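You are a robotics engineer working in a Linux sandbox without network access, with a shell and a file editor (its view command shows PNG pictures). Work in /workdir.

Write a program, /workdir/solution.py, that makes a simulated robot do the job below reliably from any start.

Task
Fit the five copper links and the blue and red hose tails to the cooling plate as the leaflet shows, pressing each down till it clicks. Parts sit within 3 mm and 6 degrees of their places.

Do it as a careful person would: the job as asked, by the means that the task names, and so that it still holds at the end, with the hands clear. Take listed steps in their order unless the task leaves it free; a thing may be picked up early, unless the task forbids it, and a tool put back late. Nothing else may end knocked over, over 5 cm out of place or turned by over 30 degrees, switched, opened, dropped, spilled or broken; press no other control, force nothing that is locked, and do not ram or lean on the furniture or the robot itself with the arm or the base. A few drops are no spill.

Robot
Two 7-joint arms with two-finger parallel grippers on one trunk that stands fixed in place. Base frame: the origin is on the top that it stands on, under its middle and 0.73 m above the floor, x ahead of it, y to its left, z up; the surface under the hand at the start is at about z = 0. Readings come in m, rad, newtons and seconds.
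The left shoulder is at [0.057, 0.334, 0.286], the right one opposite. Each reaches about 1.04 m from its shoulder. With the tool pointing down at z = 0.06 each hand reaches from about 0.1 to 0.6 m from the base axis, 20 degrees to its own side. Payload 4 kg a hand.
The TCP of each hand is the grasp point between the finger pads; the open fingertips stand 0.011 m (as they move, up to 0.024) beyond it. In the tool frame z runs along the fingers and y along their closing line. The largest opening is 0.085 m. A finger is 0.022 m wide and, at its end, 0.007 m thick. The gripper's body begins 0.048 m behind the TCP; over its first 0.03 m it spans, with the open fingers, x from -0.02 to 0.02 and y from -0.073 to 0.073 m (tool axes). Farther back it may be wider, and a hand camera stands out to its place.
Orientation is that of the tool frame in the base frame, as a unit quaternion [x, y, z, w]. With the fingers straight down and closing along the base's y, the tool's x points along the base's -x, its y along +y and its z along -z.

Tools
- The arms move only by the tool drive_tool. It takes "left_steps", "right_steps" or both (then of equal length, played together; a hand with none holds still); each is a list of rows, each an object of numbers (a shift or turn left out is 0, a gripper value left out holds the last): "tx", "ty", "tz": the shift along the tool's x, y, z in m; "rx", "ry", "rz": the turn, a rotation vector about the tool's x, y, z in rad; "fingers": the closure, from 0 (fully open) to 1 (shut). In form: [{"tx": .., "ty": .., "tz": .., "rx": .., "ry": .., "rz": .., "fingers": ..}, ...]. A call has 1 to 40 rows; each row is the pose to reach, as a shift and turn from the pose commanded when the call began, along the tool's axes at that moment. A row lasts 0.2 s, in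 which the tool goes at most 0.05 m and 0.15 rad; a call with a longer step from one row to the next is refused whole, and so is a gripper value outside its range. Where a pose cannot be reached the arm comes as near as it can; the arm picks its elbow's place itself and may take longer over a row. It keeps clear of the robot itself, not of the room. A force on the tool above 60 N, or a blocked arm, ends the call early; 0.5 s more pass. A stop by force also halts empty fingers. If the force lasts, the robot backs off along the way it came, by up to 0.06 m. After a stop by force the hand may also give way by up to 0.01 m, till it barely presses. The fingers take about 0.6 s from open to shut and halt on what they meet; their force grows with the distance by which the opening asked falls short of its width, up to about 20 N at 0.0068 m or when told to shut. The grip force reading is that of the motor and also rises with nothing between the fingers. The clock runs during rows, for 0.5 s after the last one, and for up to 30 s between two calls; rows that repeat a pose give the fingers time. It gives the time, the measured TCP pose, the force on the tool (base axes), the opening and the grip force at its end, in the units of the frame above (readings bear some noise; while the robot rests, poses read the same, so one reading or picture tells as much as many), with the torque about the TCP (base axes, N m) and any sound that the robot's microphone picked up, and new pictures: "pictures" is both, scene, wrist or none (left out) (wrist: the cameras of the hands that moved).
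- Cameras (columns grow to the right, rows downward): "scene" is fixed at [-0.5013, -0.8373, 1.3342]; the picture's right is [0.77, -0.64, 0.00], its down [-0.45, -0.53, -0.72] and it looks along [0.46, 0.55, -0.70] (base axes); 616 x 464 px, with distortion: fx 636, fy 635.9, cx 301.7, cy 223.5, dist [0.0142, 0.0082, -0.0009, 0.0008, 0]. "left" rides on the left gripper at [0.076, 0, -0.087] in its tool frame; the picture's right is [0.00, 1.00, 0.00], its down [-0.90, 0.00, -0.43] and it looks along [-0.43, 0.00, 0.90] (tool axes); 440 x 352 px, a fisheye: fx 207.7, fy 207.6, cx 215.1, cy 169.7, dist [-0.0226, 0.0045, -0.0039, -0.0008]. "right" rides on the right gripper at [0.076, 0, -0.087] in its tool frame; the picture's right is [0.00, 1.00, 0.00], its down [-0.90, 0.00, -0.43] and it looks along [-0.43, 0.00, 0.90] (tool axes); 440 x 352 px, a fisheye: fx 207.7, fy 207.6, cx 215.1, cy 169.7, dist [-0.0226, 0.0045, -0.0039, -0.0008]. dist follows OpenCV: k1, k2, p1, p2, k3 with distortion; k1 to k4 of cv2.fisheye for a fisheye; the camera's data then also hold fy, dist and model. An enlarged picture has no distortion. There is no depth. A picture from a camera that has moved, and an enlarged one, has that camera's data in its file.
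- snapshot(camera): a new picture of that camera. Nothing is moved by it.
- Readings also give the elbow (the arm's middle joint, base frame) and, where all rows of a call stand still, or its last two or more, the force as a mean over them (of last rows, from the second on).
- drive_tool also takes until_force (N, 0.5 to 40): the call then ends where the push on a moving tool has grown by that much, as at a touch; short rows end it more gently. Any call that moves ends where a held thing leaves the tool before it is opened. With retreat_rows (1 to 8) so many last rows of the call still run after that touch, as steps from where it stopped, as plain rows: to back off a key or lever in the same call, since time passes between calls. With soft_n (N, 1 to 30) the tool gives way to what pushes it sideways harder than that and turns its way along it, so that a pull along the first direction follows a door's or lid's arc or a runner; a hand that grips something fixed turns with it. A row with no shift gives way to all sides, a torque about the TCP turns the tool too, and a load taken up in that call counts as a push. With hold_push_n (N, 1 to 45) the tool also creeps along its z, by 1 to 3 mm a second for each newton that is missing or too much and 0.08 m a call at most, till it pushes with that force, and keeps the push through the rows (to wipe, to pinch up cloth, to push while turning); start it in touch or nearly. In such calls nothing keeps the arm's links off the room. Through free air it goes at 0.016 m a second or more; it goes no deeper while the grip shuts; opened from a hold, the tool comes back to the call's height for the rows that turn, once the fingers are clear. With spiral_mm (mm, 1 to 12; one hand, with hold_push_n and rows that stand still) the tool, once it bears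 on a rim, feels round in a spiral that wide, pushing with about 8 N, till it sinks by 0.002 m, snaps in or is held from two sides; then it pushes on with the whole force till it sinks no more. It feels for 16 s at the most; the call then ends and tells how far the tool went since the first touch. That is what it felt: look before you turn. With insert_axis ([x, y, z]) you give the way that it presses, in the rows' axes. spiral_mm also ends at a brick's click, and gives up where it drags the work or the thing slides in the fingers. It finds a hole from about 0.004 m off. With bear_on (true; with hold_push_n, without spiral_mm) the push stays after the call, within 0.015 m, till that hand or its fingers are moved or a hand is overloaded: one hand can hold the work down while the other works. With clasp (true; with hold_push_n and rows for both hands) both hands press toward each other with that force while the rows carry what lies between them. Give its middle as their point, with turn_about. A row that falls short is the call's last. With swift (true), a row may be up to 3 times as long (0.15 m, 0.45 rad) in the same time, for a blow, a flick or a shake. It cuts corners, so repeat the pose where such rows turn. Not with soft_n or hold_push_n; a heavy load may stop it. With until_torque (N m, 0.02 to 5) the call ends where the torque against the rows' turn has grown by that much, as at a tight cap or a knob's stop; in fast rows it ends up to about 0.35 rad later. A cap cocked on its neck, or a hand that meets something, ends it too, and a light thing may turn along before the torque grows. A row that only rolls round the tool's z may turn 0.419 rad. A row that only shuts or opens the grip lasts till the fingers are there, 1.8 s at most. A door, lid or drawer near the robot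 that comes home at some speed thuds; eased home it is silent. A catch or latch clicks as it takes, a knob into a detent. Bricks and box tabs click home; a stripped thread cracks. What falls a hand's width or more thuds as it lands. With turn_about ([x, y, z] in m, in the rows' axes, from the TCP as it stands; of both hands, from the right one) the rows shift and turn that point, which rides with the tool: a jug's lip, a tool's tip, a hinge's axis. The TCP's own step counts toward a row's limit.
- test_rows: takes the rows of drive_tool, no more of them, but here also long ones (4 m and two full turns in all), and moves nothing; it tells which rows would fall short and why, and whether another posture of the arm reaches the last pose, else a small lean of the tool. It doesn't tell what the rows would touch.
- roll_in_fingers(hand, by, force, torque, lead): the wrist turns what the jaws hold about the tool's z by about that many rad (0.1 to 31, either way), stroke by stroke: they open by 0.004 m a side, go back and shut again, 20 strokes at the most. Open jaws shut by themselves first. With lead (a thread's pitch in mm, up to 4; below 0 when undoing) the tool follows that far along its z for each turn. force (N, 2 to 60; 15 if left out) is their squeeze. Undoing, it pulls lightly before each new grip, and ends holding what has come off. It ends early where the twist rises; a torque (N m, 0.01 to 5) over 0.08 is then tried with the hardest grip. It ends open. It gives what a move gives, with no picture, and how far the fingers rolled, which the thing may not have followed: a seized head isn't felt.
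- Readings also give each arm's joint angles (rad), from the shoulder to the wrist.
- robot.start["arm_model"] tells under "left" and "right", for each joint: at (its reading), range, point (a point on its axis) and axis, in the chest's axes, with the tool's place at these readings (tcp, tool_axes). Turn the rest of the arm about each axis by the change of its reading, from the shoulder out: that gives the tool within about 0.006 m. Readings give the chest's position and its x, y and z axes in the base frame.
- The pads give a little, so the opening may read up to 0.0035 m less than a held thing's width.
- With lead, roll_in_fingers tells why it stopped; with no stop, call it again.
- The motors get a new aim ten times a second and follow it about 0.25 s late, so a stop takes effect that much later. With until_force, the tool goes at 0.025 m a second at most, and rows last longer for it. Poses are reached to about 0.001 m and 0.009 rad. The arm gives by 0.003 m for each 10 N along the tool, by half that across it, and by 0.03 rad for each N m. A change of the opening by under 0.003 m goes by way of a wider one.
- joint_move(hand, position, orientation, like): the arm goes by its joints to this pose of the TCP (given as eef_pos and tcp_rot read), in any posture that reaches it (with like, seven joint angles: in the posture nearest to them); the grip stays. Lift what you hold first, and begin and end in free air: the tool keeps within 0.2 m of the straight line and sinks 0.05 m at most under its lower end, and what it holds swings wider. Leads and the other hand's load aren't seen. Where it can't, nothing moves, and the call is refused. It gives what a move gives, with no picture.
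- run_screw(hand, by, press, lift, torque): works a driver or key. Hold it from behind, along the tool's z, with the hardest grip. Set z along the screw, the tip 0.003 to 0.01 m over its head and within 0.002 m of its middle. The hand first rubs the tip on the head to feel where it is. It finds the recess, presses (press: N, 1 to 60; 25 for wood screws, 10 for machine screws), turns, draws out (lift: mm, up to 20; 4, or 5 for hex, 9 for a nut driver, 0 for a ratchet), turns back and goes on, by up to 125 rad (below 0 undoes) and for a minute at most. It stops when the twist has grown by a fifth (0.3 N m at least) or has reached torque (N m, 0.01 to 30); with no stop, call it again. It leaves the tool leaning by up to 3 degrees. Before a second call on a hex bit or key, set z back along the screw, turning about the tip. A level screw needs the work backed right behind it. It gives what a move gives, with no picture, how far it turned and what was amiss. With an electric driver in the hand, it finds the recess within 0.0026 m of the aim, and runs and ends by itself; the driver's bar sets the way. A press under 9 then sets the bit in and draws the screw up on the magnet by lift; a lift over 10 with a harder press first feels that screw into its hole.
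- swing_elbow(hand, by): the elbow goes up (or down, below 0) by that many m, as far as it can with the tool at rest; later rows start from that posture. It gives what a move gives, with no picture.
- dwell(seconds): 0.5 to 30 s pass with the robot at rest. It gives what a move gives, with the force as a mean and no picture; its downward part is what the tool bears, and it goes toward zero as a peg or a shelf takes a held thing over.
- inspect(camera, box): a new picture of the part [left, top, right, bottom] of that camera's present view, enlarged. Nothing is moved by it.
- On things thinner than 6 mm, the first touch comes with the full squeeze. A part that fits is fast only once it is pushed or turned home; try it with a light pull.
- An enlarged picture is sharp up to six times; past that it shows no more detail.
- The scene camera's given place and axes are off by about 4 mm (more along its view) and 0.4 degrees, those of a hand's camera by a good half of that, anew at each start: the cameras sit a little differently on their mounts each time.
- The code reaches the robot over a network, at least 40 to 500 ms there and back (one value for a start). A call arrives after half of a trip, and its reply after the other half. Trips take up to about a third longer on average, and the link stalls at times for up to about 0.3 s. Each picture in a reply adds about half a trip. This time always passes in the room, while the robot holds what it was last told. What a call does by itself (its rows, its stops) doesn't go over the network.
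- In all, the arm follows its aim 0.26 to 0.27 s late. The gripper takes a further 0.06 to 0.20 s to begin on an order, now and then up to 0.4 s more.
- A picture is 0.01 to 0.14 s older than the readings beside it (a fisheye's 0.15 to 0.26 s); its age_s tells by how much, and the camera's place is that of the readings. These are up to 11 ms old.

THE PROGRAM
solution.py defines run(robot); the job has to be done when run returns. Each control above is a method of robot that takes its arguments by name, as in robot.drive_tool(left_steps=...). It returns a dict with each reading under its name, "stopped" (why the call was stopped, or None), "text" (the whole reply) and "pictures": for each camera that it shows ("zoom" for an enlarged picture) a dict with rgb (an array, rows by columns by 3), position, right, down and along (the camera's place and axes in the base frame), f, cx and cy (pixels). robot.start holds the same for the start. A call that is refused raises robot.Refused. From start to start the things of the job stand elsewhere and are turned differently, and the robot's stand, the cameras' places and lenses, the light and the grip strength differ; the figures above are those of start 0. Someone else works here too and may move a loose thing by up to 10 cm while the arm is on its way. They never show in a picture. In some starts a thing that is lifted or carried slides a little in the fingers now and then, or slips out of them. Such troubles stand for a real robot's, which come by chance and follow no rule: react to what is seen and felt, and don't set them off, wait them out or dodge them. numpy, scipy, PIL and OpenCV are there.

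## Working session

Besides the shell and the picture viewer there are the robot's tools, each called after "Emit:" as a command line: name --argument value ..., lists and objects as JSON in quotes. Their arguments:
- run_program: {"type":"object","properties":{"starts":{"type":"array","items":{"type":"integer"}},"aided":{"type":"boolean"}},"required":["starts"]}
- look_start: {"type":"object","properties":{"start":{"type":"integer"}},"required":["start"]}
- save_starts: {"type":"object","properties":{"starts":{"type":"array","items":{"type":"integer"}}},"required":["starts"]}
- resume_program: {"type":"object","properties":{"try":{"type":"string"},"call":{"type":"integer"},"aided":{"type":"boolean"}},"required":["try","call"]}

Start 0 reads:
time_s: 0.0
left_eef_pos: [0.5321, 0.3377, 0.2761]
left_tcp_rot: [0.0, 1.0, 0.0, 0.0]
left_wrist_force: [0.5, -0.1, 0.0]
left_moment: [0.0, 0.02, 0.02]
left_grip_width: 0.0851
left_grip_force: 0.0
left_joint angles: [-0.649, 0.679, -1.173, 1.405, 0.621, 1.459, 2.635]
left_elbow: [0.2591, 0.4921, 0.6188]
right_eef_pos: [0.4488, -0.0993, 0.3047]
right_tcp_rot: [0.0, 1.0, 0.0, 0.0]
right_wrist_force: [-0.2, -0.5, 0.1]
right_moment: [0.02, -0.01, -0.03]
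right_grip_width: 0.0851
right_grip_force: 0.0
right_joint angles: [0.155, 0.41, -0.572, 1.417, 0.222, 1.377, 2.409]
right_elbow: [0.223, -0.3123, 0.6731]
chest position: [0.0, 0.0001, 0.2857]
chest axes: [[1.0, 0.0, 0.0], [0.0, 1.0, 0.0], [0.0, 0.0, 1.0]]
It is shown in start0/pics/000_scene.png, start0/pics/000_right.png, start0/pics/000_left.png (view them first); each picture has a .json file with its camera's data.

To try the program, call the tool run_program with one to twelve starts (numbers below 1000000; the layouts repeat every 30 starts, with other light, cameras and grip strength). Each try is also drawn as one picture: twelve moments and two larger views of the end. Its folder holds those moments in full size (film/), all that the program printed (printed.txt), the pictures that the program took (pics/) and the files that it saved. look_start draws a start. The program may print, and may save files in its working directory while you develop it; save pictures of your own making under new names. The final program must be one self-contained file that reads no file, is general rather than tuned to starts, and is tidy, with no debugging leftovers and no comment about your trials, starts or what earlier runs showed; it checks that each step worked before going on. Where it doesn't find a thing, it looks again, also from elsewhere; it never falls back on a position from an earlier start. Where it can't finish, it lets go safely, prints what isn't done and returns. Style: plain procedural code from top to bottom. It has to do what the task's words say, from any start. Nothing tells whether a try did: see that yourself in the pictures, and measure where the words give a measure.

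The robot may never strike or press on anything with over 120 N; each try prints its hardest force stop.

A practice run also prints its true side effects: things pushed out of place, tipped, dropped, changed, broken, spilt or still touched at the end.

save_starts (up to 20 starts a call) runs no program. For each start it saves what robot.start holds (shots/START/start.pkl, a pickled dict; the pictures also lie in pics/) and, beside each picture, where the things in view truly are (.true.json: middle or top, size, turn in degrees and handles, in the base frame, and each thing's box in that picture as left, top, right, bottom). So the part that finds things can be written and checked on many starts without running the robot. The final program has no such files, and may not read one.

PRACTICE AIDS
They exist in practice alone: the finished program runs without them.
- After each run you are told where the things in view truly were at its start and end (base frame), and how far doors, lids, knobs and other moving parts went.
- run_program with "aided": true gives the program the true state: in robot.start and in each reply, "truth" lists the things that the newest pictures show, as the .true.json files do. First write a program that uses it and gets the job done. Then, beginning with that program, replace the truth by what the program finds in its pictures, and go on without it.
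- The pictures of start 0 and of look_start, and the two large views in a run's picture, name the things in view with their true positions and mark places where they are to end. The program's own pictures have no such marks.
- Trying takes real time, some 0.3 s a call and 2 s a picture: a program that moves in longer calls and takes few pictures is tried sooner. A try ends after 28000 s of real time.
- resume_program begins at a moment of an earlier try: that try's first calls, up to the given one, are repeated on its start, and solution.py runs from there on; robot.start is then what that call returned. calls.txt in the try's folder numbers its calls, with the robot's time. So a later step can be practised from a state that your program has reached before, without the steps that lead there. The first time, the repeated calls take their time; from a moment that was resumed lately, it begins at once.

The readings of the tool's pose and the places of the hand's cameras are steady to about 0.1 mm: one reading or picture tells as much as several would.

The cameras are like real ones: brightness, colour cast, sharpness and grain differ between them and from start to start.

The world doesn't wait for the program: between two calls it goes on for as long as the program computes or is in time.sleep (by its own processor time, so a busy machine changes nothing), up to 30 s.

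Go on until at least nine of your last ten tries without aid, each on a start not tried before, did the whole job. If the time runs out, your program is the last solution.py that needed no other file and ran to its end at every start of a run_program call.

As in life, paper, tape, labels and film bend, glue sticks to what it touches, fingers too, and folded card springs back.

```bash
cd /workdir; ls -laR . | head -50; cat start0/pics/*.json; nproc; free -g
```

```text
.:
total 16
drwxr-xr-x  4 agent agent 4096 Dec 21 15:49 .
drwxr-xr-x 22 root  root  4096 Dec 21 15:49 ..
drwxr-xr-x  2 agent agent 4096 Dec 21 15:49 pics
drwxr-xr-x  3 agent agent 4096 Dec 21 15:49 start0

./pics:
total 8
drwxr-xr-x 2 agent agent 4096 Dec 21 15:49 .
drwxr-xr-x 4 agent agent 4096 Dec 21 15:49 ..

./start0:
total 12
drwxr-xr-x 3 agent agent 4096 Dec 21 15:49 .
drwxr-xr-x 4 agent agent 4096 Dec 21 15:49 ..
drwxr-xr-x 2 agent agent 4096 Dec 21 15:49 pics

./start0/pics:
total 852
drwxr-xr-x 2 agent agent   4096 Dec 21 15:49 .
drwxr-xr-x 3 agent agent   4096 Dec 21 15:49 ..
-rw-r--r-- 1 agent agent    275 Jan  1  1970 000_left.json
-rw-r--r-- 1 agent agent 207338 Jan  1  1970 000_left.png
-rw-r--r-- 1 agent agent    275 Jan  1  1970 000_right.json
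-rw-r--r-- 1 agent agent 211081 Jan  1  1970 000_right.png
-rw-r--r-- 1 agent agent    277 Jan  1  1970 000_scene.json
-rw-r--r-- 1 agent agent 429283 Jan  1  1970 000_scene.png
{"position": [0.4558, 0.3378, 0.3638], "right": [-0.0005, 1.0, -0.0003], "down": [0.9027, 0.0005, 0.4302], "along": [0.4302, -0.0001, -0.9027], "f": 207.7, "cx": 215.1, "cy": 169.7, "fy": 207.6, "dist": [-0.0226, 0.0045, -0.0039, -0.0008], "model": "fisheye", "age_s": 0.198}{"position": [0.3727, -0.0996, 0.392], "right": [-0.0005, 1.0, -0.0008], "down": [0.9028, 0.0008, 0.4301], "along": [0.4301, -0.0005, -0.9028], "f": 207.7, "cx": 215.1, "cy": 169.7, "fy": 207.6, "dist": [-0.0226, 0.0045, -0.0039, -0.0008], "model": "fisheye", "age_s": 0.195}{"position": [-0.5013, -0.8373, 1.3342], "right": [0.7664, -0.6423, 0.0], "down": [-0.448, -0.5345, -0.7166], "along": [0.4603, 0.5492, -0.6975], "f": 636.0, "cx": 301.7, "cy": 223.5, "fy": 635.9, "dist": [0.0142, 0.0082, -0.0009, 0.0008, 0], "model": "radial", "age_s": 0.056}2
               total        used        free      shared  buff/cache   available
Mem:               3           0           3           0           0           3
Swap:              0           0           0
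```

View /workdir/start0/pics/000_scene.png

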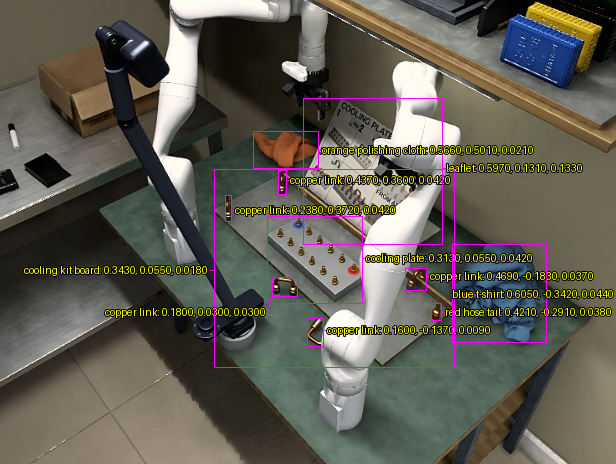

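View /workdir/start0/pics/000_right.png

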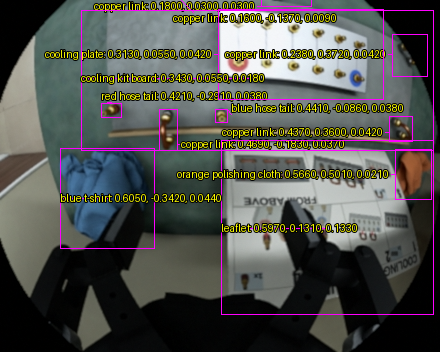

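View /workdir/start0/pics/000_left.png

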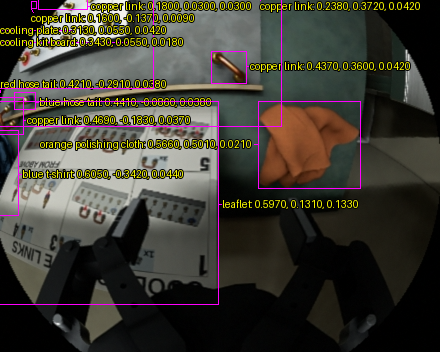

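Emit:
save_starts --starts '[0,1,2,3,4,5,6,7,8,9,10,11,12,13,14,15,16,17,18,19]'

```text
shots/0: start.pkl, pics/000_scene.true.json, pics/000_right.true.json, pics/000_left.true.json
shots/1: start.pkl, pics/000_scene.true.json, pics/000_right.true.json, pics/000_left.true.json
shots/2: start.pkl, pics/000_scene.true.json, pics/000_right.true.json, pics/000_left.true.json
shots/3: start.pkl, pics/000_scene.true.json, pics/000_right.true.json, pics/000_left.true.json
shots/4: start.pkl, pics/000_scene.true.json, pics/000_right.true.json, pics/000_left.true.json
shots/5: start.pkl, pics/000_scene.true.json, pics/000_right.true.json, pics/000_left.true.json
shots/6: start.pkl, pics/000_scene.true.json, pics/000_right.true.json, pics/000_left.true.json
shots/7: start.pkl, pics/000_scene.true.json, pics/000_right.true.json, pics/000_left.true.json
shots/8: start.pkl, pics/000_scene.true.json, pics/000_right.true.json, pics/000_left.true.json
shots/9: start.pkl, pics/000_scene.true.json, pics/000_right.true.json, pics/000_left.true.json
shots/10: start.pkl, pics/000_scene.true.json, pics/000_right.true.json, pics/000_left.true.json
shots/11: start.pkl, pics/000_scene.true.json, pics/000_right.true.json, pics/000_left.true.json
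shots/12: start.pkl, pics/000_scene.true.json, pics/000_right.true.json, pics/000_left.true.json
shots/13: start.pkl, pics/000_scene.true.json, pics/000_right.true.json, pics/000_left.true.json
shots/14: start.pkl, pics/000_scene.true.json, pics/000_right.true.json, pics/000_left.true.json
shots/15: start.pkl, pics/000_scene.true.json, pics/000_right.true.json, pics/000_left.true.json
shots/16: start.pkl, pics/000_scene.true.json, pics/000_right.true.json, pics/000_left.true.json
shots/17: start.pkl, pics/000_scene.true.json, pics/000_right.true.json, pics/000_left.true.json
shots/18: start.pkl, pics/000_scene.true.json, pics/000_right.true.json, pics/000_left.true.json
shots/19: start.pkl, pics/000_scene.true.json, pics/000_right.true.json, pics/000_left.true.json
```

Emit:
look_start --start 1

```text
time_s: 0.0
left_eef_pos: [0.4837, 0.3263, 0.2715]
left_tcp_rot: [0.0, 1.0, 0.0, 0.001]
left_wrist_force: [0.9, -0.2, 0.9]
left_moment: [0.04, 0.03, 0.01]
left_grip_width: 0.085
left_grip_force: 0.1
left_joint angles: [-0.709, 0.539, -1.129, 1.581, 0.497, 1.339, 2.658]
left_elbow: [0.213, 0.4743, 0.6499]
right_eef_pos: [0.4427, -0.1241, 0.2992]
right_tcp_rot: [0.0, 1.0, 0.0, 0.0]
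right_wrist_force: [0.0, 0.8, 0.7]
right_moment: [-0.01, -0.02, -0.03]
right_grip_width: 0.085
right_grip_force: 0.0
right_joint angles: [0.056, 0.382, -0.634, 1.489, 0.229, 1.346, 2.436]
right_elbow: [0.2137, -0.3302, 0.677]
chest position: [0.0, -0.0, 0.286]
chest axes: [[1.0, 0.0, 0.0], [0.0, 1.0, 0.0], [0.0, 0.0, 1.0]]
pictures: runs/002_start1/pics/000_scene.png, runs/002_start1/pics/000_right.png, runs/002_start1/pics/000_left.png
```

```bash
cd /workdir; ls -R shots/0 runs; cat shots/0/pics/000_scene.true.json; echo; python3 -c "
import pickle
d=pickle.load(open('shots/0/start.pkl','rb'))
for k,v in d.items():
    if k=='pictures':
        for c,p in v.items(): print(c,{a:(b if a!='rgb' else b.shape) for a,b in p.items()})
    else: print(k,repr(v))
"; python3 -V; pip list 2>/dev/null
```

```text
runs:
002_start1

runs/002_start1:
pics

runs/002_start1/pics:
000_left.json
000_left.png
000_right.json
000_right.png
000_scene.json
000_scene.png

shots/0:
pics
start.pkl

shots/0/pics:
000_left.json
000_left.png
000_left.true.json
000_right.json
000_right.png
000_right.true.json
000_scene.json
000_scene.png
000_scene.true.json
{"time_s": 0.0, "things": [{"name": "copper link", "centre": [0.437, 0.36, 0.042], "size": [0.065, 0.019, 0.059], "yaw": -131.0, "tilt": 0, "foot_top_z": [0.012, 0.071], "box": [278, 170, 286, 194]}, {"name": "copper link", "centre": [0.18, 0.03, 0.03], "size": [0.065, 0.019, 0.059], "yaw": -49.0, "tilt": 0, "foot_top_z": [0.0, 0.059], "box": [272, 277, 297, 296]}, {"name": "copper link", "centre": [0.238, 0.372, 0.042], "size": [0.065, 0.019, 0.059], "yaw": -124.0, "tilt": 0, "foot_top_z": [0.012, 0.071], "box": [225, 195, 231, 221]}, {"name": "copper link", "centre": [0.469, -0.183, 0.037], "size": [0.065, 0.019, 0.059], "yaw": 1.0, "tilt": 15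, "foot_top_z": [0.0, 0.074], "box": [405, 268, 426, 290]}, {"name": "copper link", "centre": [0.16, -0.137, 0.009], "size": [0.065, 0.019, 0.059], "yaw": 101.0, "tilt": 98, "foot_top_z": [-0.004, 0.022], "box": [307, 318, 323, 346]}, {"name": "blue hose tail", "centre": [0.441, -0.086, 0.038], "size": [0.019, 0.019, 0.053], "yaw": -20.0, "tilt": 0, "foot_top_z": [0.012, 0.065]}, {"name": "red hose tail", "centre": [0.421, -0.291, 0.038], "size": [0.019, 0.019, 0.053], "yaw": 38.0, "tilt": 0, "foot_top_z": [0.012, 0.065], "box": [431, 303, 441, 320]}, {"name": "leaflet", "centre": [0.597, 0.131, 0.133], "size": [0.42, 0.193, 0.265], "yaw": -91.0, "tilt": 0, "foot_top_z": [0.0, 0.265], "box": [303, 98, 442, 244]}, {"name": "orange polishing cloth", "centre": [0.566, 0.501, 0.021], "corners": [[0.534, 0.637, 0.008], [0.515, 0.421, 0.015], [0.658, 0.43, 0.002], [0.642, 0.549, 0.019]], "top_z": 0.06, "box": [253, 131, 318, 168]}, {"name": "cooling plate", "centre": [0.313, 0.055, 0.042], "size": [0.29, 0.12, 0.06], "yaw": -90.0, "tilt": 0, "foot_top_z": [0.012, 0.072], "box": [267, 216, 362, 303]}, {"name": "cooling kit board", "centre": [0.343, 0.055, 0.018], "size": [0.72, 0.26, 0.036], "yaw": -90.0, "tilt": 0, "foot_top_z": [0.0, 0.036], "box": [214, 169, 454, 367]}, {"name": "blue t-shirt", "centre": [0.605, -0.342, 0.044], "corners": [[0.515, -0.271, 0.003], [0.54, -0.49, 0.007], [0.69, -0.443, 0.002], [0.668, -0.267, 0.061]], "top_z": 0.144, "box": [452, 244, 546, 342]}]}
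stopped None
text 'time_s: 0.0\nleft_eef_pos: [0.5321, 0.3377, 0.2761]\nleft_tcp_rot: [0.0, 1.0, 0.0, 0.0]\nleft_wrist_force: [0.5, -0.1, 0.0]\nleft_moment: [0.0, 0.02, 0.02]\nleft_grip_width: 0.0851\nleft_grip_force: 0.0\nleft_joint angles: [-0.649, 0.679, -1.173, 1.405, 0.621, 1.459, 2.635]\nleft_elbow: [0.2591, 0.4921, 0.6188]\nright_eef_pos: [0.4488, -0.0993, 0.3047]\nright_tcp_rot: [0.0, 1.0, 0.0, 0.0]\nright_wrist_force: [-0.2, -0.5, 0.1]\nright_moment: [0.02, -0.01, -0.03]\nright_grip_width: 0.0851\nright_grip_force: 0.0\nright_joint angles: [0.155, 0.41, -0.572, 1.417, 0.222, 1.377, 2.409]\nright_elbow: [0.223, -0.3123, 0.6731]\nchest position: [0.0, 0.0001, 0.2857]\nchest axes: [[1.0, 0.0, 0.0], [0.0, 1.0, 0.0], [0.0, 0.0, 1.0]]'
time_s 0.0
left_eef_pos [0.5321, 0.3377, 0.2761]
left_tcp_rot [0.0, 1.0, 0.0, 0.0]
left_wrist_force [0.5, -0.1, 0.0]
left_moment [0.0, 0.02, 0.02]
left_grip_width 0.0851
left_grip_force 0.0
left_joint angles [-0.649, 0.679, -1.173, 1.405, 0.621, 1.459, 2.635]
left_elbow [0.2591, 0.4921, 0.6188]
right_eef_pos [0.4488, -0.0993, 0.3047]
right_tcp_rot [0.0, 1.0, 0.0, 0.0]
right_wrist_force [-0.2, -0.5, 0.1]
right_moment [0.02, -0.01, -0.03]
right_grip_width 0.0851
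right_grip_force 0.0
right_joint angles [0.155, 0.41, -0.572, 1.417, 0.222, 1.377, 2.409]
right_elbow [0.223, -0.3123, 0.6731]
chest position [0.0, 0.0001, 0.2857]
chest axes [[1.0, 0.0, 0.0], [0.0, 1.0, 0.0], [0.0, 0.0, 1.0]]
scene {'position': array([-0.5013, -0.8373,  1.3342]), 'right': array([ 0.7664, -0.6423,  0.    ]), 'down': array([-0.448 , -0.5345, -0.7166]), 'along': array([ 0.4603,  0.5492, -0.6975]), 'f': 636.0, 'cx': 301.7, 'cy': 223.5, 'fy': 635.9, 'dist': array([ 0.0142,  0.0082, -0.0009,  0.0008,  0.    ]), 'model': 'radial', 'age_s': 0.056, 'rgb': (464, 616, 3)}
right {'position': array([ 0.3727, -0.0996,  0.392 ]), 'right': array([-5.e-04,  1.e+00, -8.e-04]), 'down': array([9.028e-01, 8.000e-04, 4.301e-01]), 'along': array([ 4.301e-01, -5.000e-04, -9.028e-01]), 'f': 207.7, 'cx': 215.1, 'cy': 169.7, 'fy': 207.6, 'dist': array([-0.0226,  0.0045, -0.0039, -0.0008]), 'model': 'fisheye', 'age_s': 0.195, 'rgb': (352, 440, 3)}
left {'position': array([0.4558, 0.3378, 0.3638]), 'right': array([-5.e-04,  1.e+00, -3.e-04]), 'down': array([9.027e-01, 5.000e-04, 4.302e-01]), 'along': array([ 4.302e-01, -1.000e-04, -9.027e-01]), 'f': 207.7, 'cx': 215.1, 'cy': 169.7, 'fy': 207.6, 'dist': array([-0.0226,  0.0045, -0.0039, -0.0008]), 'model': 'fisheye', 'age_s': 0.198, 'rgb': (352, 440, 3)}
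arm_model {'left': {'at': [-0.64891, 0.67823, -1.17251, 1.40569, 0.62134, 1.4584, 2.6351], 'range': [[-3.05433, 3.05433], [-2.19911, 2.19911], [-3.05433, 3.05433], [0.03491, 2.53073], [-3.05433, 3.05433], [-2.04204, 2.04204], [-3.05433, 3.05433]], 'point': [[0.06, 0.33, -0.1283], [0.0568, 0.3343, 0.0], [0.1581, 0.4191, 0.1639], [0.2611, 0.4942, 0.3314], [0.44, 0.389, 0.3117], [0.532, 0.3378, 0.2998], [0.5319, 0.3376, 0.1323]], 'axis': [[0.0, 0.0, -1.0], [-0.6043, 0.7967, 0.0], [0.4999, 0.3792, 0.7787], [0.3374, 0.7428, -0.5783], [0.869, -0.482, -0.1121], [0.4851, 0.8745, 0.0002], [0.0001, 0.0002, -1.0]], 'slides': [False, False, False, False, False, False, False], 'tcp': [0.532, 0.3377, -0.0097], 'tool_axes': [[-1.0, -0.0001, -0.0001], [-0.0001, 1.0, 0.0002], [0.0001, 0.0002, -1.0]]}, 'right': {'at': [0.15603, 0.4105, -0.57177, 1.41791, 0.22183, 1.37741, 2.40908], 'range': [[-3.05433, 3.05433], [-2.19911, 2.19911], [-3.05433, 3.05433], [0.03491, 2.53073], [-3.05433, 3.05433], [-2.04204, 2.04204], [-3.05433, 3.05433]], 'point': [[0.06, -0.33, -0.1283], [0.0608, -0.3353, 0.0], [0.1448, -0.3286, 0.1929], [0.2237, -0.3107, 0.3872], [0.3719, -0.1691, 0.3486], [0.4491, -0.0995, 0.3282], [0.4489, -0.0993, 0.1607]], 'axis': [[0.0, 0.0, 1.0], [-0.1554, 0.9879, 0.0], [-0.3942, -0.062, -0.9169], [-0.6209, 0.7536, 0.216], [-0.7297, -0.6562, 0.1921], [-0.6687, 0.7436, 0.0], [0.0, -0.0001, 1.0]], 'slides': [False, False, False, False, False, False, False], 'tcp': [0.4489, -0.0993, 0.0187], 'tool_axes': [[-1.0, 0.0001, 0.0], [0.0001, 1.0, 0.0001], [0.0, 0.0001, -1.0]]}}
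Python 3.13.15
```

View /workdir/runs/002_start1/pics/000_scene.png

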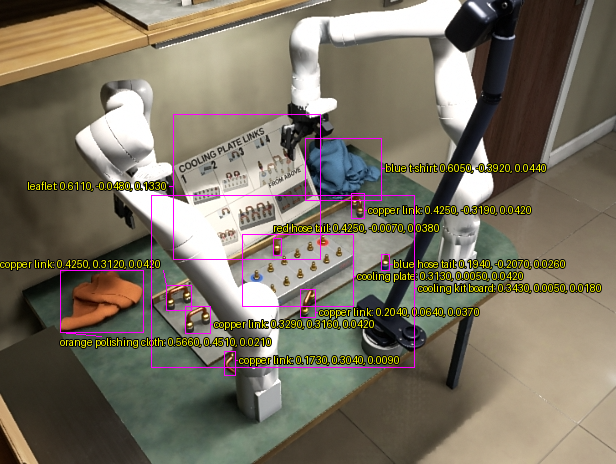

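Emit:
save_starts --starts '[20,21,22,23,24,25,26,27,28,29,30,31,32,33,34,35,36,37,38,39]'

```text
shots/20: start.pkl, pics/000_scene.true.json, pics/000_right.true.json, pics/000_left.true.json
shots/21: start.pkl, pics/000_scene.true.json, pics/000_right.true.json, pics/000_left.true.json
shots/22: start.pkl, pics/000_scene.true.json, pics/000_right.true.json, pics/000_left.true.json
shots/23: start.pkl, pics/000_scene.true.json, pics/000_right.true.json, pics/000_left.true.json
shots/24: start.pkl, pics/000_scene.true.json, pics/000_right.true.json, pics/000_left.true.json
shots/25: start.pkl, pics/000_scene.true.json, pics/000_right.true.json, pics/000_left.true.json
shots/26: start.pkl, pics/000_scene.true.json, pics/000_right.true.json, pics/000_left.true.json
shots/27: start.pkl, pics/000_scene.true.json, pics/000_right.true.json, pics/000_left.true.json
shots/28: start.pkl, pics/000_scene.true.json, pics/000_right.true.json, pics/000_left.true.json
shots/29: start.pkl, pics/000_scene.true.json, pics/000_right.true.json, pics/000_left.true.json
shots/30: start.pkl, pics/000_scene.true.json, pics/000_right.true.json, pics/000_left.true.json
shots/31: start.pkl, pics/000_scene.true.json, pics/000_right.true.json, pics/000_left.true.json
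shots/32: start.pkl, pics/000_scene.true.json, pics/000_right.true.json, pics/000_left.true.json
shots/33: start.pkl, pics/000_scene.true.json, pics/000_right.true.json, pics/000_left.true.json
shots/34: start.pkl, pics/000_scene.true.json, pics/000_right.true.json, pics/000_left.true.json
shots/35: start.pkl, pics/000_scene.true.json, pics/000_right.true.json, pics/000_left.true.json
shots/36: start.pkl, pics/000_scene.true.json, pics/000_right.true.json, pics/000_left.true.json
shots/37: start.pkl, pics/000_scene.true.json, pics/000_right.true.json, pics/000_left.true.json
shots/38: start.pkl, pics/000_scene.true.json, pics/000_right.true.json, pics/000_left.true.json
shots/39: start.pkl, pics/000_scene.true.json, pics/000_right.true.json, pics/000_left.true.json
```

```bash
cd /workdir; mkdir -p dev; cat > dev/list.py <<'E'
import json,pickle,sys
for s in range(40):
    try: t=json.load(open(f'shots/{s}/pics/000_scene.true.json'))['things']
    except: continue
    d=pickle.load(open(f'shots/{s}/start.pkl','rb'))
    print('==',s,'cam',d['pictures']['scene']['position'],'L',d['left_eef_pos'],'R',d['right_eef_pos'])
    for x in t:
        if 'size' in x: print('  ',x['name'][:14].ljust(14),x['centre'],x['size'] if 'link' not in x['name'] and 'tail' not in x['name'] else '',x['yaw'],x['tilt'])
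        else: print('  ',x['name'],x['centre'],x['top_z'])
E
python3 dev/list.py | head -270
```

```text
== 0 cam [-0.5013 -0.8373  1.3342] L [0.5321, 0.3377, 0.2761] R [0.4488, -0.0993, 0.3047]
   copper link    [0.437, 0.36, 0.042]  -131.0 0
   copper link    [0.18, 0.03, 0.03]  -49.0 0
   copper link    [0.238, 0.372, 0.042]  -124.0 0
   copper link    [0.469, -0.183, 0.037]  1.0 15
   copper link    [0.16, -0.137, 0.009]  101.0 98
   blue hose tail [0.441, -0.086, 0.038]  -20.0 0
   red hose tail  [0.421, -0.291, 0.038]  38.0 0
   leaflet        [0.597, 0.131, 0.133] [0.42, 0.193, 0.265] -91.0 0
   orange polishing cloth [0.566, 0.501, 0.021] 0.06
   cooling plate  [0.313, 0.055, 0.042] [0.29, 0.12, 0.06] -90.0 0
   cooling kit bo [0.343, 0.055, 0.018] [0.72, 0.26, 0.036] -90.0 0
   blue t-shirt [0.605, -0.342, 0.044] 0.144
== 1 cam [-0.6811  0.8168  1.1839] L [0.4837, 0.3263, 0.2715] R [0.4427, -0.1241, 0.2992]
   copper link    [0.329, 0.316, 0.042]  -92.0 0
   copper link    [0.173, 0.304, 0.009]  -168.0 98
   copper link    [0.425, 0.312, 0.042]  -97.0 0
   copper link    [0.204, 0.064, 0.037]  117.0 16
   copper link    [0.425, -0.319, 0.042]  158.0 0
   blue hose tail [0.194, -0.207, 0.026]  50.0 0
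   red hose tail  [0.425, -0.007, 0.038]  20.0 0
   leaflet        [0.611, -0.048, 0.133] [0.42, 0.193, 0.265] -85.0 0
   orange polishing cloth [0.566, 0.451, 0.021] 0.06
   cooling plate  [0.313, 0.005, 0.042] [0.29, 0.12, 0.06] -90.0 0
   cooling kit bo [0.343, 0.005, 0.018] [0.72, 0.26, 0.036] -90.0 0
   blue t-shirt [0.605, -0.392, 0.044] 0.144
== 2 cam [-0.2736 -0.4499  0.6578] L [0.4105, 0.2074, 0.3072] R [0.4366, -0.1437, 0.2771]
   copper link    [0.197, 0.184, 0.037]  175.0 15
   copper link    [0.246, 0.289, 0.042]  180.0 0
   copper link    [0.386, 0.187, 0.042]  152.0 0
   copper link    [0.453, -0.198, 0.042]  91.0 0
   copper link    [0.186, -0.127, 0.03]  48.0 0
   blue hose tail [0.407, -0.003, 0.038]  2.0 0
   red hose tail  [0.423, -0.139, 0.038]  -86.0 0
   cooling plate  [0.313, 0.005, 0.042] [0.29, 0.12, 0.06] -90.0 0
   cooling kit bo [0.343, 0.005, 0.018] [0.72, 0.26, 0.036] -90.0 0
   leaflet        [0.608, 0.064, 0.133] [0.42, 0.193, 0.265] -94.0 0
   blue t-shirt [0.605, -0.392, 0.044] 0.144
   orange polishing cloth [0.566, 0.451, 0.021] 0.06
== 3 cam [ 0.0617 -0.0763  1.0655] L [0.3633, 0.0975, 0.3413] R [0.4009, -0.2252, 0.3636]
   copper link    [0.435, 0.095, 0.042]  150.0 0
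   copper link    [0.477, 0.24, 0.037]  -10.0 15
   copper link    [0.183, 0.218, 0.03]  57.0 0
   copper link    [0.205, -0.345, 0.037]  148.0 15
   copper link    [0.421, -0.354, 0.042]  -164.0 0
   blue hose tail [0.444, -0.237, 0.038]  -172.0 0
   red hose tail  [0.182, -0.221, 0.026]  24.0 0
   cooling plate  [0.313, -0.045, 0.042] [0.29, 0.12, 0.06] -90.0 0
   cooling kit bo [0.343, -0.045, 0.018] [0.72, 0.26, 0.036] -90.0 0
   leaflet        [0.606, -0.077, 0.133] [0.42, 0.193, 0.265] -89.0 0
   blue t-shirt [0.605, -0.442, 0.044] 0.144
== 4 cam [-0.4613  0.9894  1.2641] L [0.4518, 0.302, 0.2642] R [0.447, -0.108, 0.3023]
   copper link    [0.401, 0.256, 0.042]  -146.0 0
   copper link    [0.42, 0.056, 0.042]  111.0 0
   copper link    [0.261, 0.315, 0.042]  169.0 0
   copper link    [0.272, -0.28, 0.042]  30.0 0
   copper link    [0.201, -0.053, 0.037]  42.0 15
   blue hose tail [0.217, -0.194, 0.038]  -158.0 0
   red hose tail  [0.443, -0.266, 0.038]  168.0 0
   leaflet        [0.623, -0.063, 0.133] [0.42, 0.193, 0.265] -88.0 0
   orange polishing cloth [0.566, 0.451, 0.021] 0.06
   cooling plate  [0.313, 0.005, 0.042] [0.29, 0.12, 0.06] -90.0 0
   cooling kit bo [0.343, 0.005, 0.018] [0.72, 0.26, 0.036] -90.0 0
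   blue t-shirt [0.605, -0.392, 0.044] 0.144
== 5 cam [-0.0804  0.3599  0.8604] L [0.453, 0.0794, 0.3004] R [0.396, -0.2344, 0.3568]
   copper link    [0.343, 0.146, 0.042]  125.0 0
   copper link    [0.116, 0.018, 0.03]  -178.0 0
   copper link    [0.195, 0.215, 0.042]  -2.0 0
   copper link    [0.187, -0.368, 0.042]  11.0 0
   copper link    [0.14, -0.252, 0.03]  -80.0 0
   blue hose tail [0.258, -0.394, 0.038]  -20.0 0
   red hose tail  [0.276, -0.283, 0.038]  153.0 0
   leaflet        [0.569, -0.062, 0.133] [0.42, 0.193, 0.265] -89.0 0
   cooling plate  [0.263, -0.095, 0.042] [0.29, 0.12, 0.06] -90.0 0
   cooling kit bo [0.293, -0.095, 0.018] [0.72, 0.26, 0.036] -90.0 0
   orange polishing cloth [0.516, 0.351, 0.021] 0.06
   blue t-shirt [0.555, -0.492, 0.044] 0.144
== 6 cam [ 0.0918 -0.8409  0.632 ] L [0.4415, 0.1286, 0.2912] R [0.4051, -0.2173, 0.3464]
   copper link    [0.405, 0.277, 0.042]  -31.0 0
   copper link    [0.405, -0.097, 0.042]  -83.0 0
   copper link    [0.184, 0.133, 0.036]  -19.0 13
   copper link    [0.388, -0.418, 0.037]  -77.0 15
   copper link    [0.274, -0.357, 0.042]  -139.0 0
   blue hose tail [0.192, -0.028, 0.026]  -74.0 0
   red hose tail  [0.177, -0.14, 0.009]  -88.0 92
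   cooling plate  [0.313, -0.045, 0.042] [0.29, 0.12, 0.06] -90.0 0
   leaflet        [0.603, -0.091, 0.133] [0.42, 0.193, 0.265] -90.0 0
   cooling kit bo [0.343, -0.045, 0.018] [0.72, 0.26, 0.036] -90.0 0
   orange polishing cloth [0.566, 0.401, 0.021] 0.06
   blue t-shirt [0.605, -0.442, 0.044] 0.144
== 7 cam [-0.0402 -0.6358  0.6636] L [0.5138, 0.3437, 0.2698] R [0.373, -0.0497, 0.3545]
   copper link    [0.193, 0.185, 0.037]  -174.0 15
   copper link    [0.185, 0.106, 0.03]  -44.0 0
   copper link    [0.234, 0.358, 0.042]  32.0 0
   copper link    [0.414, -0.273, 0.042]  -3.0 0
   copper link    [0.309, -0.236, 0.042]  99.0 0
   blue hose tail [0.438, -0.179, 0.038]  178.0 0
   red hose tail  [0.454, -0.084, 0.038]  -71.0 0
   orange polishing cloth [0.566, 0.501, 0.021] 0.06
   cooling plate  [0.313, 0.055, 0.042] [0.29, 0.12, 0.06] -90.0 0
   leaflet        [0.609, 0.004, 0.133] [0.42, 0.193, 0.265] -92.0 0
   cooling kit bo [0.343, 0.055, 0.018] [0.72, 0.26, 0.036] -90.0 0
== 8 cam [-0.0827 -0.2669  1.2914] L [0.4352, 0.1483, 0.3279] R [0.4999, -0.2126, 0.2735]
   copper link    [0.356, 0.268, 0.042]  149.0 0
   copper link    [0.43, -0.021, 0.042]  -50.0 0
   copper link    [0.452, 0.291, 0.042]  98.0 0
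   copper link    [0.151, -0.239, 0.009]  -129.0 98
   copper link    [0.4, -0.221, 0.042]  98.0 0
   blue hose tail [0.288, -0.279, 0.038]  -54.0 0
   red hose tail  [0.394, -0.327, 0.038]  70.0 0
   blue t-shirt [0.605, -0.392, 0.044] 0.144
   leaflet        [0.603, 0.026, 0.133] [0.42, 0.193, 0.265] -86.0 0
   cooling plate  [0.313, 0.005, 0.042] [0.29, 0.12, 0.06] -90.0 0
   cooling kit bo [0.343, 0.005, 0.018] [0.72, 0.26, 0.036] -90.0 0
== 9 cam [-0.5848 -0.9678  1.3686] L [0.4594, -0.0192, 0.3715] R [0.4623, -0.5099, 0.292]
   copper link    [0.185, -0.016, 0.03]  78.0 0
   copper link    [0.427, 0.119, 0.042]  -132.0 0
   copper link    [0.423, 0.212, 0.042]  -50.0 0
   copper link    [0.163, -0.244, 0.009]  -58.0 98
   copper link    [0.19, -0.332, 0.036]  39.0 20
   blue hose tail [0.453, -0.258, 0.038]  33.0 0
   red hose tail  [0.377, -0.488, 0.009]  19.0 92
   blue t-shirt [0.605, -0.492, 0.044] 0.144
   leaflet        [0.616, -0.044, 0.133] [0.42, 0.193, 0.265] -89.0 0
   cooling plate  [0.313, -0.095, 0.042] [0.29, 0.12, 0.06] -90.0 0
   cooling kit bo [0.343, -0.095, 0.018] [0.72, 0.26, 0.036] -90.0 0
   display lip    [0.418, 0.045, 0.781] [0.131, 0.003, 0.038] -90.0 0
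   display kit bo [0.543, -0.23, 0.768] [0.88, 0.34, 0.036] -90.0 0
== 10 cam [-0.2435 -0.0953  1.3378] L [0.346, 0.1476, 0.3615] R [0.4423, -0.1249, 0.2816]
   copper link    [0.182, 0.294, 0.035]  -159.0 12
   copper link    [0.407, 0.032, 0.042]  67.0 0
   copper link    [0.366, 0.295, 0.042]  -8.0 0
   copper link    [0.364, -0.326, 0.042]  -25.0 0
   copper link    [0.239, -0.249, 0.042]  -27.0 0
   blue hose tail [0.176, -0.002, 0.026]  79.0 0
   red hose tail  [0.404, -0.228, 0.038]  69.0 0
   leaflet        [0.63, -0.033, 0.133] [0.42, 0.193, 0.265] -90.0 0
   cooling plate  [0.313, 0.005, 0.042] [0.29, 0.12, 0.06] -90.0 0
   cooling kit bo [0.343, 0.005, 0.018] [0.72, 0.26, 0.036] -90.0 0
   blue t-shirt [0.605, -0.392, 0.044] 0.144
== 11 cam [-0.0438 -0.0284  1.0304] L [0.4927, 0.2293, 0.2779] R [0.3549, -0.1244, 0.3648]
   copper link    [0.236, 0.303, 0.042]  -122.0 0
   copper link    [0.193, 0.192, 0.03]  -79.0 0
   copper link    [0.197, 0.027, 0.037]  -34.0 15
   copper link    [0.368, -0.182, 0.042]  -175.0 0
   copper link    [0.41, 0.096, 0.042]  83.0 0
   blue hose tail [0.396, -0.353, 0.038]  147.0 0
   red hose tail  [0.486, -0.249, 0.026]  2.0 0
   leaflet        [0.592, 0.026, 0.133] [0.42, 0.193, 0.265] -91.0 0
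   orange polishing cloth [0.566, 0.451, 0.021] 0.06
   cooling plate  [0.313, 0.005, 0.042] [0.29, 0.12, 0.06] -90.0 0
   cooling kit bo [0.343, 0.005, 0.018] [0.72, 0.26, 0.036] -90.0 0
== 12 cam [-0.3997 -0.9435  0.8023] L [0.4657, 0.2806, 0.288] R [0.4208, -0.1852, 0.3186]
   copper link    [0.142, 0.224, 0.03]  -67.0 0
   copper link    [0.114, 0.021, 0.03]  -113.0 0
   copper link    [0.393, 0.228, 0.042]  101.0 0
   copper link    [0.177, -0.227, 0.042]  139.0 0
   copper link    [0.302, -0.349, 0.042]  -5.0 0
   blue hose tail [0.404, -0.219, 0.038]  -30.0 0
   red hose tail  [0.167, -0.052, 0.038]  -30.0 0
   leaflet        [0.581, 0.08, 0.133] [0.42, 0.193, 0.265] -91.0 0
   orange polishing cloth [0.516, 0.451, 0.021] 0.06
   blue t-shirt [0.555, -0.392, 0.044] 0.144
   cooling plate  [0.263, 0.005, 0.042] [0.29, 0.12, 0.06] -90.0 0
   cooling kit bo [0.293, 0.005, 0.018] [0.72, 0.26, 0.036] -90.0 0
== 13 cam [-0.5003 -0.9673  1.3523] L [0.4471, 0.1071, 0.2706] R [0.4611, -0.2881, 0.3411]
   copper link    [0.182, 0.245, 0.03]  121.0 0
   copper link    [0.182, 0.061, 0.03]  -81.0 0
   copper link    [0.282, 0.24, 0.042]  -50.0 0
   copper link    [0.191, -0.074, 0.03]  106.0 0
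   copper link    [0.452, -0.338, 0.042]  104.0 0
   blue hose tail [0.353, -0.189, 0.038]  -34.0 0
   red hose tail  [0.313, -0.295, 0.038]  91.0 0
   leaflet        [0.592, 0.023, 0.133] [0.42, 0.193, 0.265] -89.0 0
   cooling plate  [0.313, 0.005, 0.042] [0.29, 0.12, 0.06] -90.0 0
   cooling kit bo [0.343, 0.005, 0.018] [0.72, 0.26, 0.036] -90.0 0
   blue t-shirt [0.605, -0.392, 0.044] 0.144
   orange polishing cloth [0.566, 0.451, 0.021] 0.06
== 14 cam [-0.2053 -0.3989  0.7727] L [0.4346, 0.15, 0.3025] R [0.4211, -0.1851, 0.3491]
   copper link    [0.475, 0.33, 0.037]  37.0 23
   copper link    [0.19, 0.241, 0.03]  -124.0 0
   copper link    [0.45, -0.031, 0.042]  -89.0 0
   copper link    [0.164, -0.061, 0.009]  114.0 98
   copper link    [0.178, -0.216, 0.03]  119.0 0
   blue hose tail [0.268, -0.166, 0.038]  -71.0 0
   red hose tail  [0.314, -0.203, 0.038]  160.0 0
   cooling plate  [0.313, 0.055, 0.042] [0.29, 0.12, 0.06] -90.0 0
   cooling kit bo [0.343, 0.055, 0.018] [0.72, 0.26, 0.036] -90.0 0
   leaflet        [0.607, -0.018, 0.133] [0.42, 0.193, 0.265] -93.0 0
   blue t-shirt [0.605, -0.342, 0.044] 0.144
== 15 cam [-0.1335 -0.3742  0.9004] L [0.4432, 0.123, 0.2693] R [0.4233, -0.18, 0.3488]
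   copper link    [0.17, 0.035, 0.03]  -41.0 0
   copper link    [0.435, 0.222, 0.042]  119.0 0
   copper link    [0.227, 0.313, 0.042]  -103.0 0
   copper link    [0.215, -0.202, 0.037]  -32.0 15
   copper link    [0.159, -0.159, 0.009]  125.0 98
   blue hose tail [0.41, 0.066, 0.038]  93.0 0
   red hose tail  [0.283, -0.332, 0.038]  125.0 0
   leaflet        [0.611, -0.023, 0.133] [0.42, 0.193, 0.265] -96.0 0
   cooling plate  [0.313, 0.005, 0.042] [0.29, 0.12, 0.06] -90.0 0
   cooling kit bo [0.343, 0.005, 0.018] [0.72, 0.26, 0.036] -90.0 0
   blue t-shirt [0.605, -0.392, 0.044] 0.144
   orange polishing cloth [0.566, 0.451, 0.021] 0.06
== 16 cam [-0.5174 -0.7712  1.3973] L [0.46, 0.2895, 0.3189] R [0.451, -0.0892, 0.3184]
   copper link    [0.177, 0.309, 0.042]  54.0 0
   copper link    [0.282, 0.332, 0.042]  61.0 0
   copper link    [0.116, 0.23, 0.03]  112.0 0
   copper link    [0.379, -0.115, 0.042]  -112.0 0
   copper link    [0.118, -0.106, 0.03]  -1.0 0
   blue hose tail [0.118, 0.031, 0.009]  101.0 92
   red hose tail  [0.333, -0.284, 0.038]  40.0 0
   leaflet        [0.574, 0.065, 0.133] [0.42, 0.193, 0.265] -88.0 0
   orange polishing cloth [0.516, 0.501, 0.021] 0.06
   cooling plate  [0.263, 0.055, 0.042] [0.29, 0.12, 0.06] -90.0 0
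   cooling kit bo [0.293, 0.055, 0.018] [0.72, 0.26, 0.036] -90.0 0
   blue t-shirt [0.555, -0.342, 0.044] 0.144
   display kit bo [0.493, -0.08, 0.768] [0.88, 0.34, 0.036] -90.0 0
== 17 cam [-0.4346 -0.7533  1.0126] L [0.4494, 0.0968, 0.2415] R [0.3824, -0.2557, 0.3488]
   copper link    [0.108, 0.183, 0.009]  118.0 98
   copper link    [0.139, -0.091, 0.03]  -59.0 0
   copper link    [0.133, 0.038, 0.03]  133.0 0
   copper link    [0.238, -0.325, 0.042]  -171.0 0
   copper link    [0.264, -0.254, 0.042]  53.0 0
   blue hose tail [0.135, -0.177, 0.026]  -9.0 0
   red hose tail  [0.376, -0.261, 0.038]  -147.0 0
   leaflet        [0.568, 0.093, 0.133] [0.42, 0.193, 0.265] -91.0 0
   cooling kit bo [0.293, -0.045, 0.018] [0.72, 0.26, 0.036] -90.0 0
   cooling plate  [0.263, -0.045, 0.042] [0.29, 0.12, 0.06] -90.0 0
   orange polishing cloth [0.516, 0.401, 0.021] 0.06
   blue t-shirt [0.555, -0.442, 0.044] 0.144
== 18 cam [-0.275   0.4831  0.7745] L [0.454, 0.2988, 0.3338] R [0.4403, -0.1319, 0.3387]
   copper link    [0.146, 0.068, 0.03]  -86.0 0
   copper link    [0.378, 0.068, 0.042]  -158.0 0
   copper link    [0.113, 0.175, 0.009]  74.0 98
   copper link    [0.383, -0.32, 0.042]  28.0 0
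   copper link    [0.16, -0.072, 0.037]  -112.0 15
   blue hose tail [0.394, -0.185, 0.038]  -77.0 0
   red hose tail  [0.357, 0.0, 0.038]  179.0 0
   leaflet        [0.555, -0.05, 0.133] [0.42, 0.193, 0.265] -93.0 0
   orange polishing cloth [0.516, 0.451, 0.021] 0.06
   cooling plate  [0.263, 0.005, 0.042] [0.29, 0.12, 0.06] -90.0 0
   cooling kit bo [0.293, 0.005, 0.018] [0.72, 0.26, 0.036] -90.0 0
   blue t-shirt [0.555, -0.392, 0.044] 0.144
== 19 cam [-0.1027  0.3967  0.8913] L [0.4972, 0.2198, 0.3138] R [0.4363, -0.1452, 0.3052]
   copper link    [0.206, 0.245, 0.037]  124.0 15
   copper link    [0.191, 0.333, 0.037]  21.0 16
   copper link    [0.374, 0.294, 0.042]  105.0 0
   copper link    [0.239, -0.235, 0.042]  -43.0 0
   copper link    [0.3, -0.145, 0.042]  77.0 0
   blue hose tail [0.198, 0.106, 0.026]  143.0 0
   red hose tail  [0.375, -0.295, 0.038]  93.0 0
   leaflet        [0.604, 0.122, 0.133] [0.42, 0.193, 0.265] -90.0 0
   cooling plate  [0.313, 0.055, 0.042] [0.29, 0.12, 0.06] -90.0 0
   blue t-shirt [0.605, -0.342, 0.044] 0.144
   cooling kit bo [0.343, 0.055, 0.018] [0.72, 0.26, 0.036] -90.0 0
   orange polishing cloth [0.566, 0.501, 0.021] 0.06
== 20 cam [-0.037  -0.0091  1.0557] L [0.4311, 0.16, 0.304] R [0.4983, -0.2174, 0.3002]
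   copper link    [0.439, 0.114, 0.042]  128.0 0
   copper link    [0.188, 0.299, 0.03]  -78.0 0
   copper link    [0.288, 0.312, 0.042]  -3.0 0
   copper link    [0.423, -0.331, 0.042]  120.0 0
   copper link    [0.255, -0.292, 0.042]  18.0 0
   blue hose tail [0.503, -0.235, 0.026]  -106.0 0
   red hose tail  [0.165, -0.209, 0.026]  -121.0 0
   leaflet        [0.587, 0.041, 0.133] [0.42, 0.193, 0.265] -90.0 0
   blue t-shirt [0.605, -0.392, 0.044] 0.144
   cooling plate  [0.313, 0.005, 0.042] [0.29, 0.12, 0.06] -90.0 0
   cooling kit bo [0.343, 0.005, 0.018] [0.72, 0.26, 0.036] -90.0 0
   orange polishing cloth [0.566, 0.451, 0.021] 0.06
== 21 cam [-0.0661  0.3775  0.8594] L [0.4493, 0.0975, 0.3212] R [0.468, -0.2764, 0.345]Traceback (most recent call last):
  File "/workdir/dev/list.py", line 8, in <module>
    if 'size' in x: print('  ',x['name'][:14].ljust(14),x['centre'],x['size'] if 'link' not in x['name'] and 'tail' not in x['name'] else '',x['yaw'],x['tilt'])
                    ~~~~~^^^^^^^^^^^^^^^^^^^^^^^^^^^^^^^^^^^^^^^^^^^^^^^^^^^^^^^^^^^^^^^^^^^^^^^^^^^^^^^^^^^^^^^^^^^^^^^^^^^^^^^^^^^^^^^^^^^^^^^^^^^^^^^^^^^^^^^
BrokenPipeError: [Errno 32] Broken pipe
```

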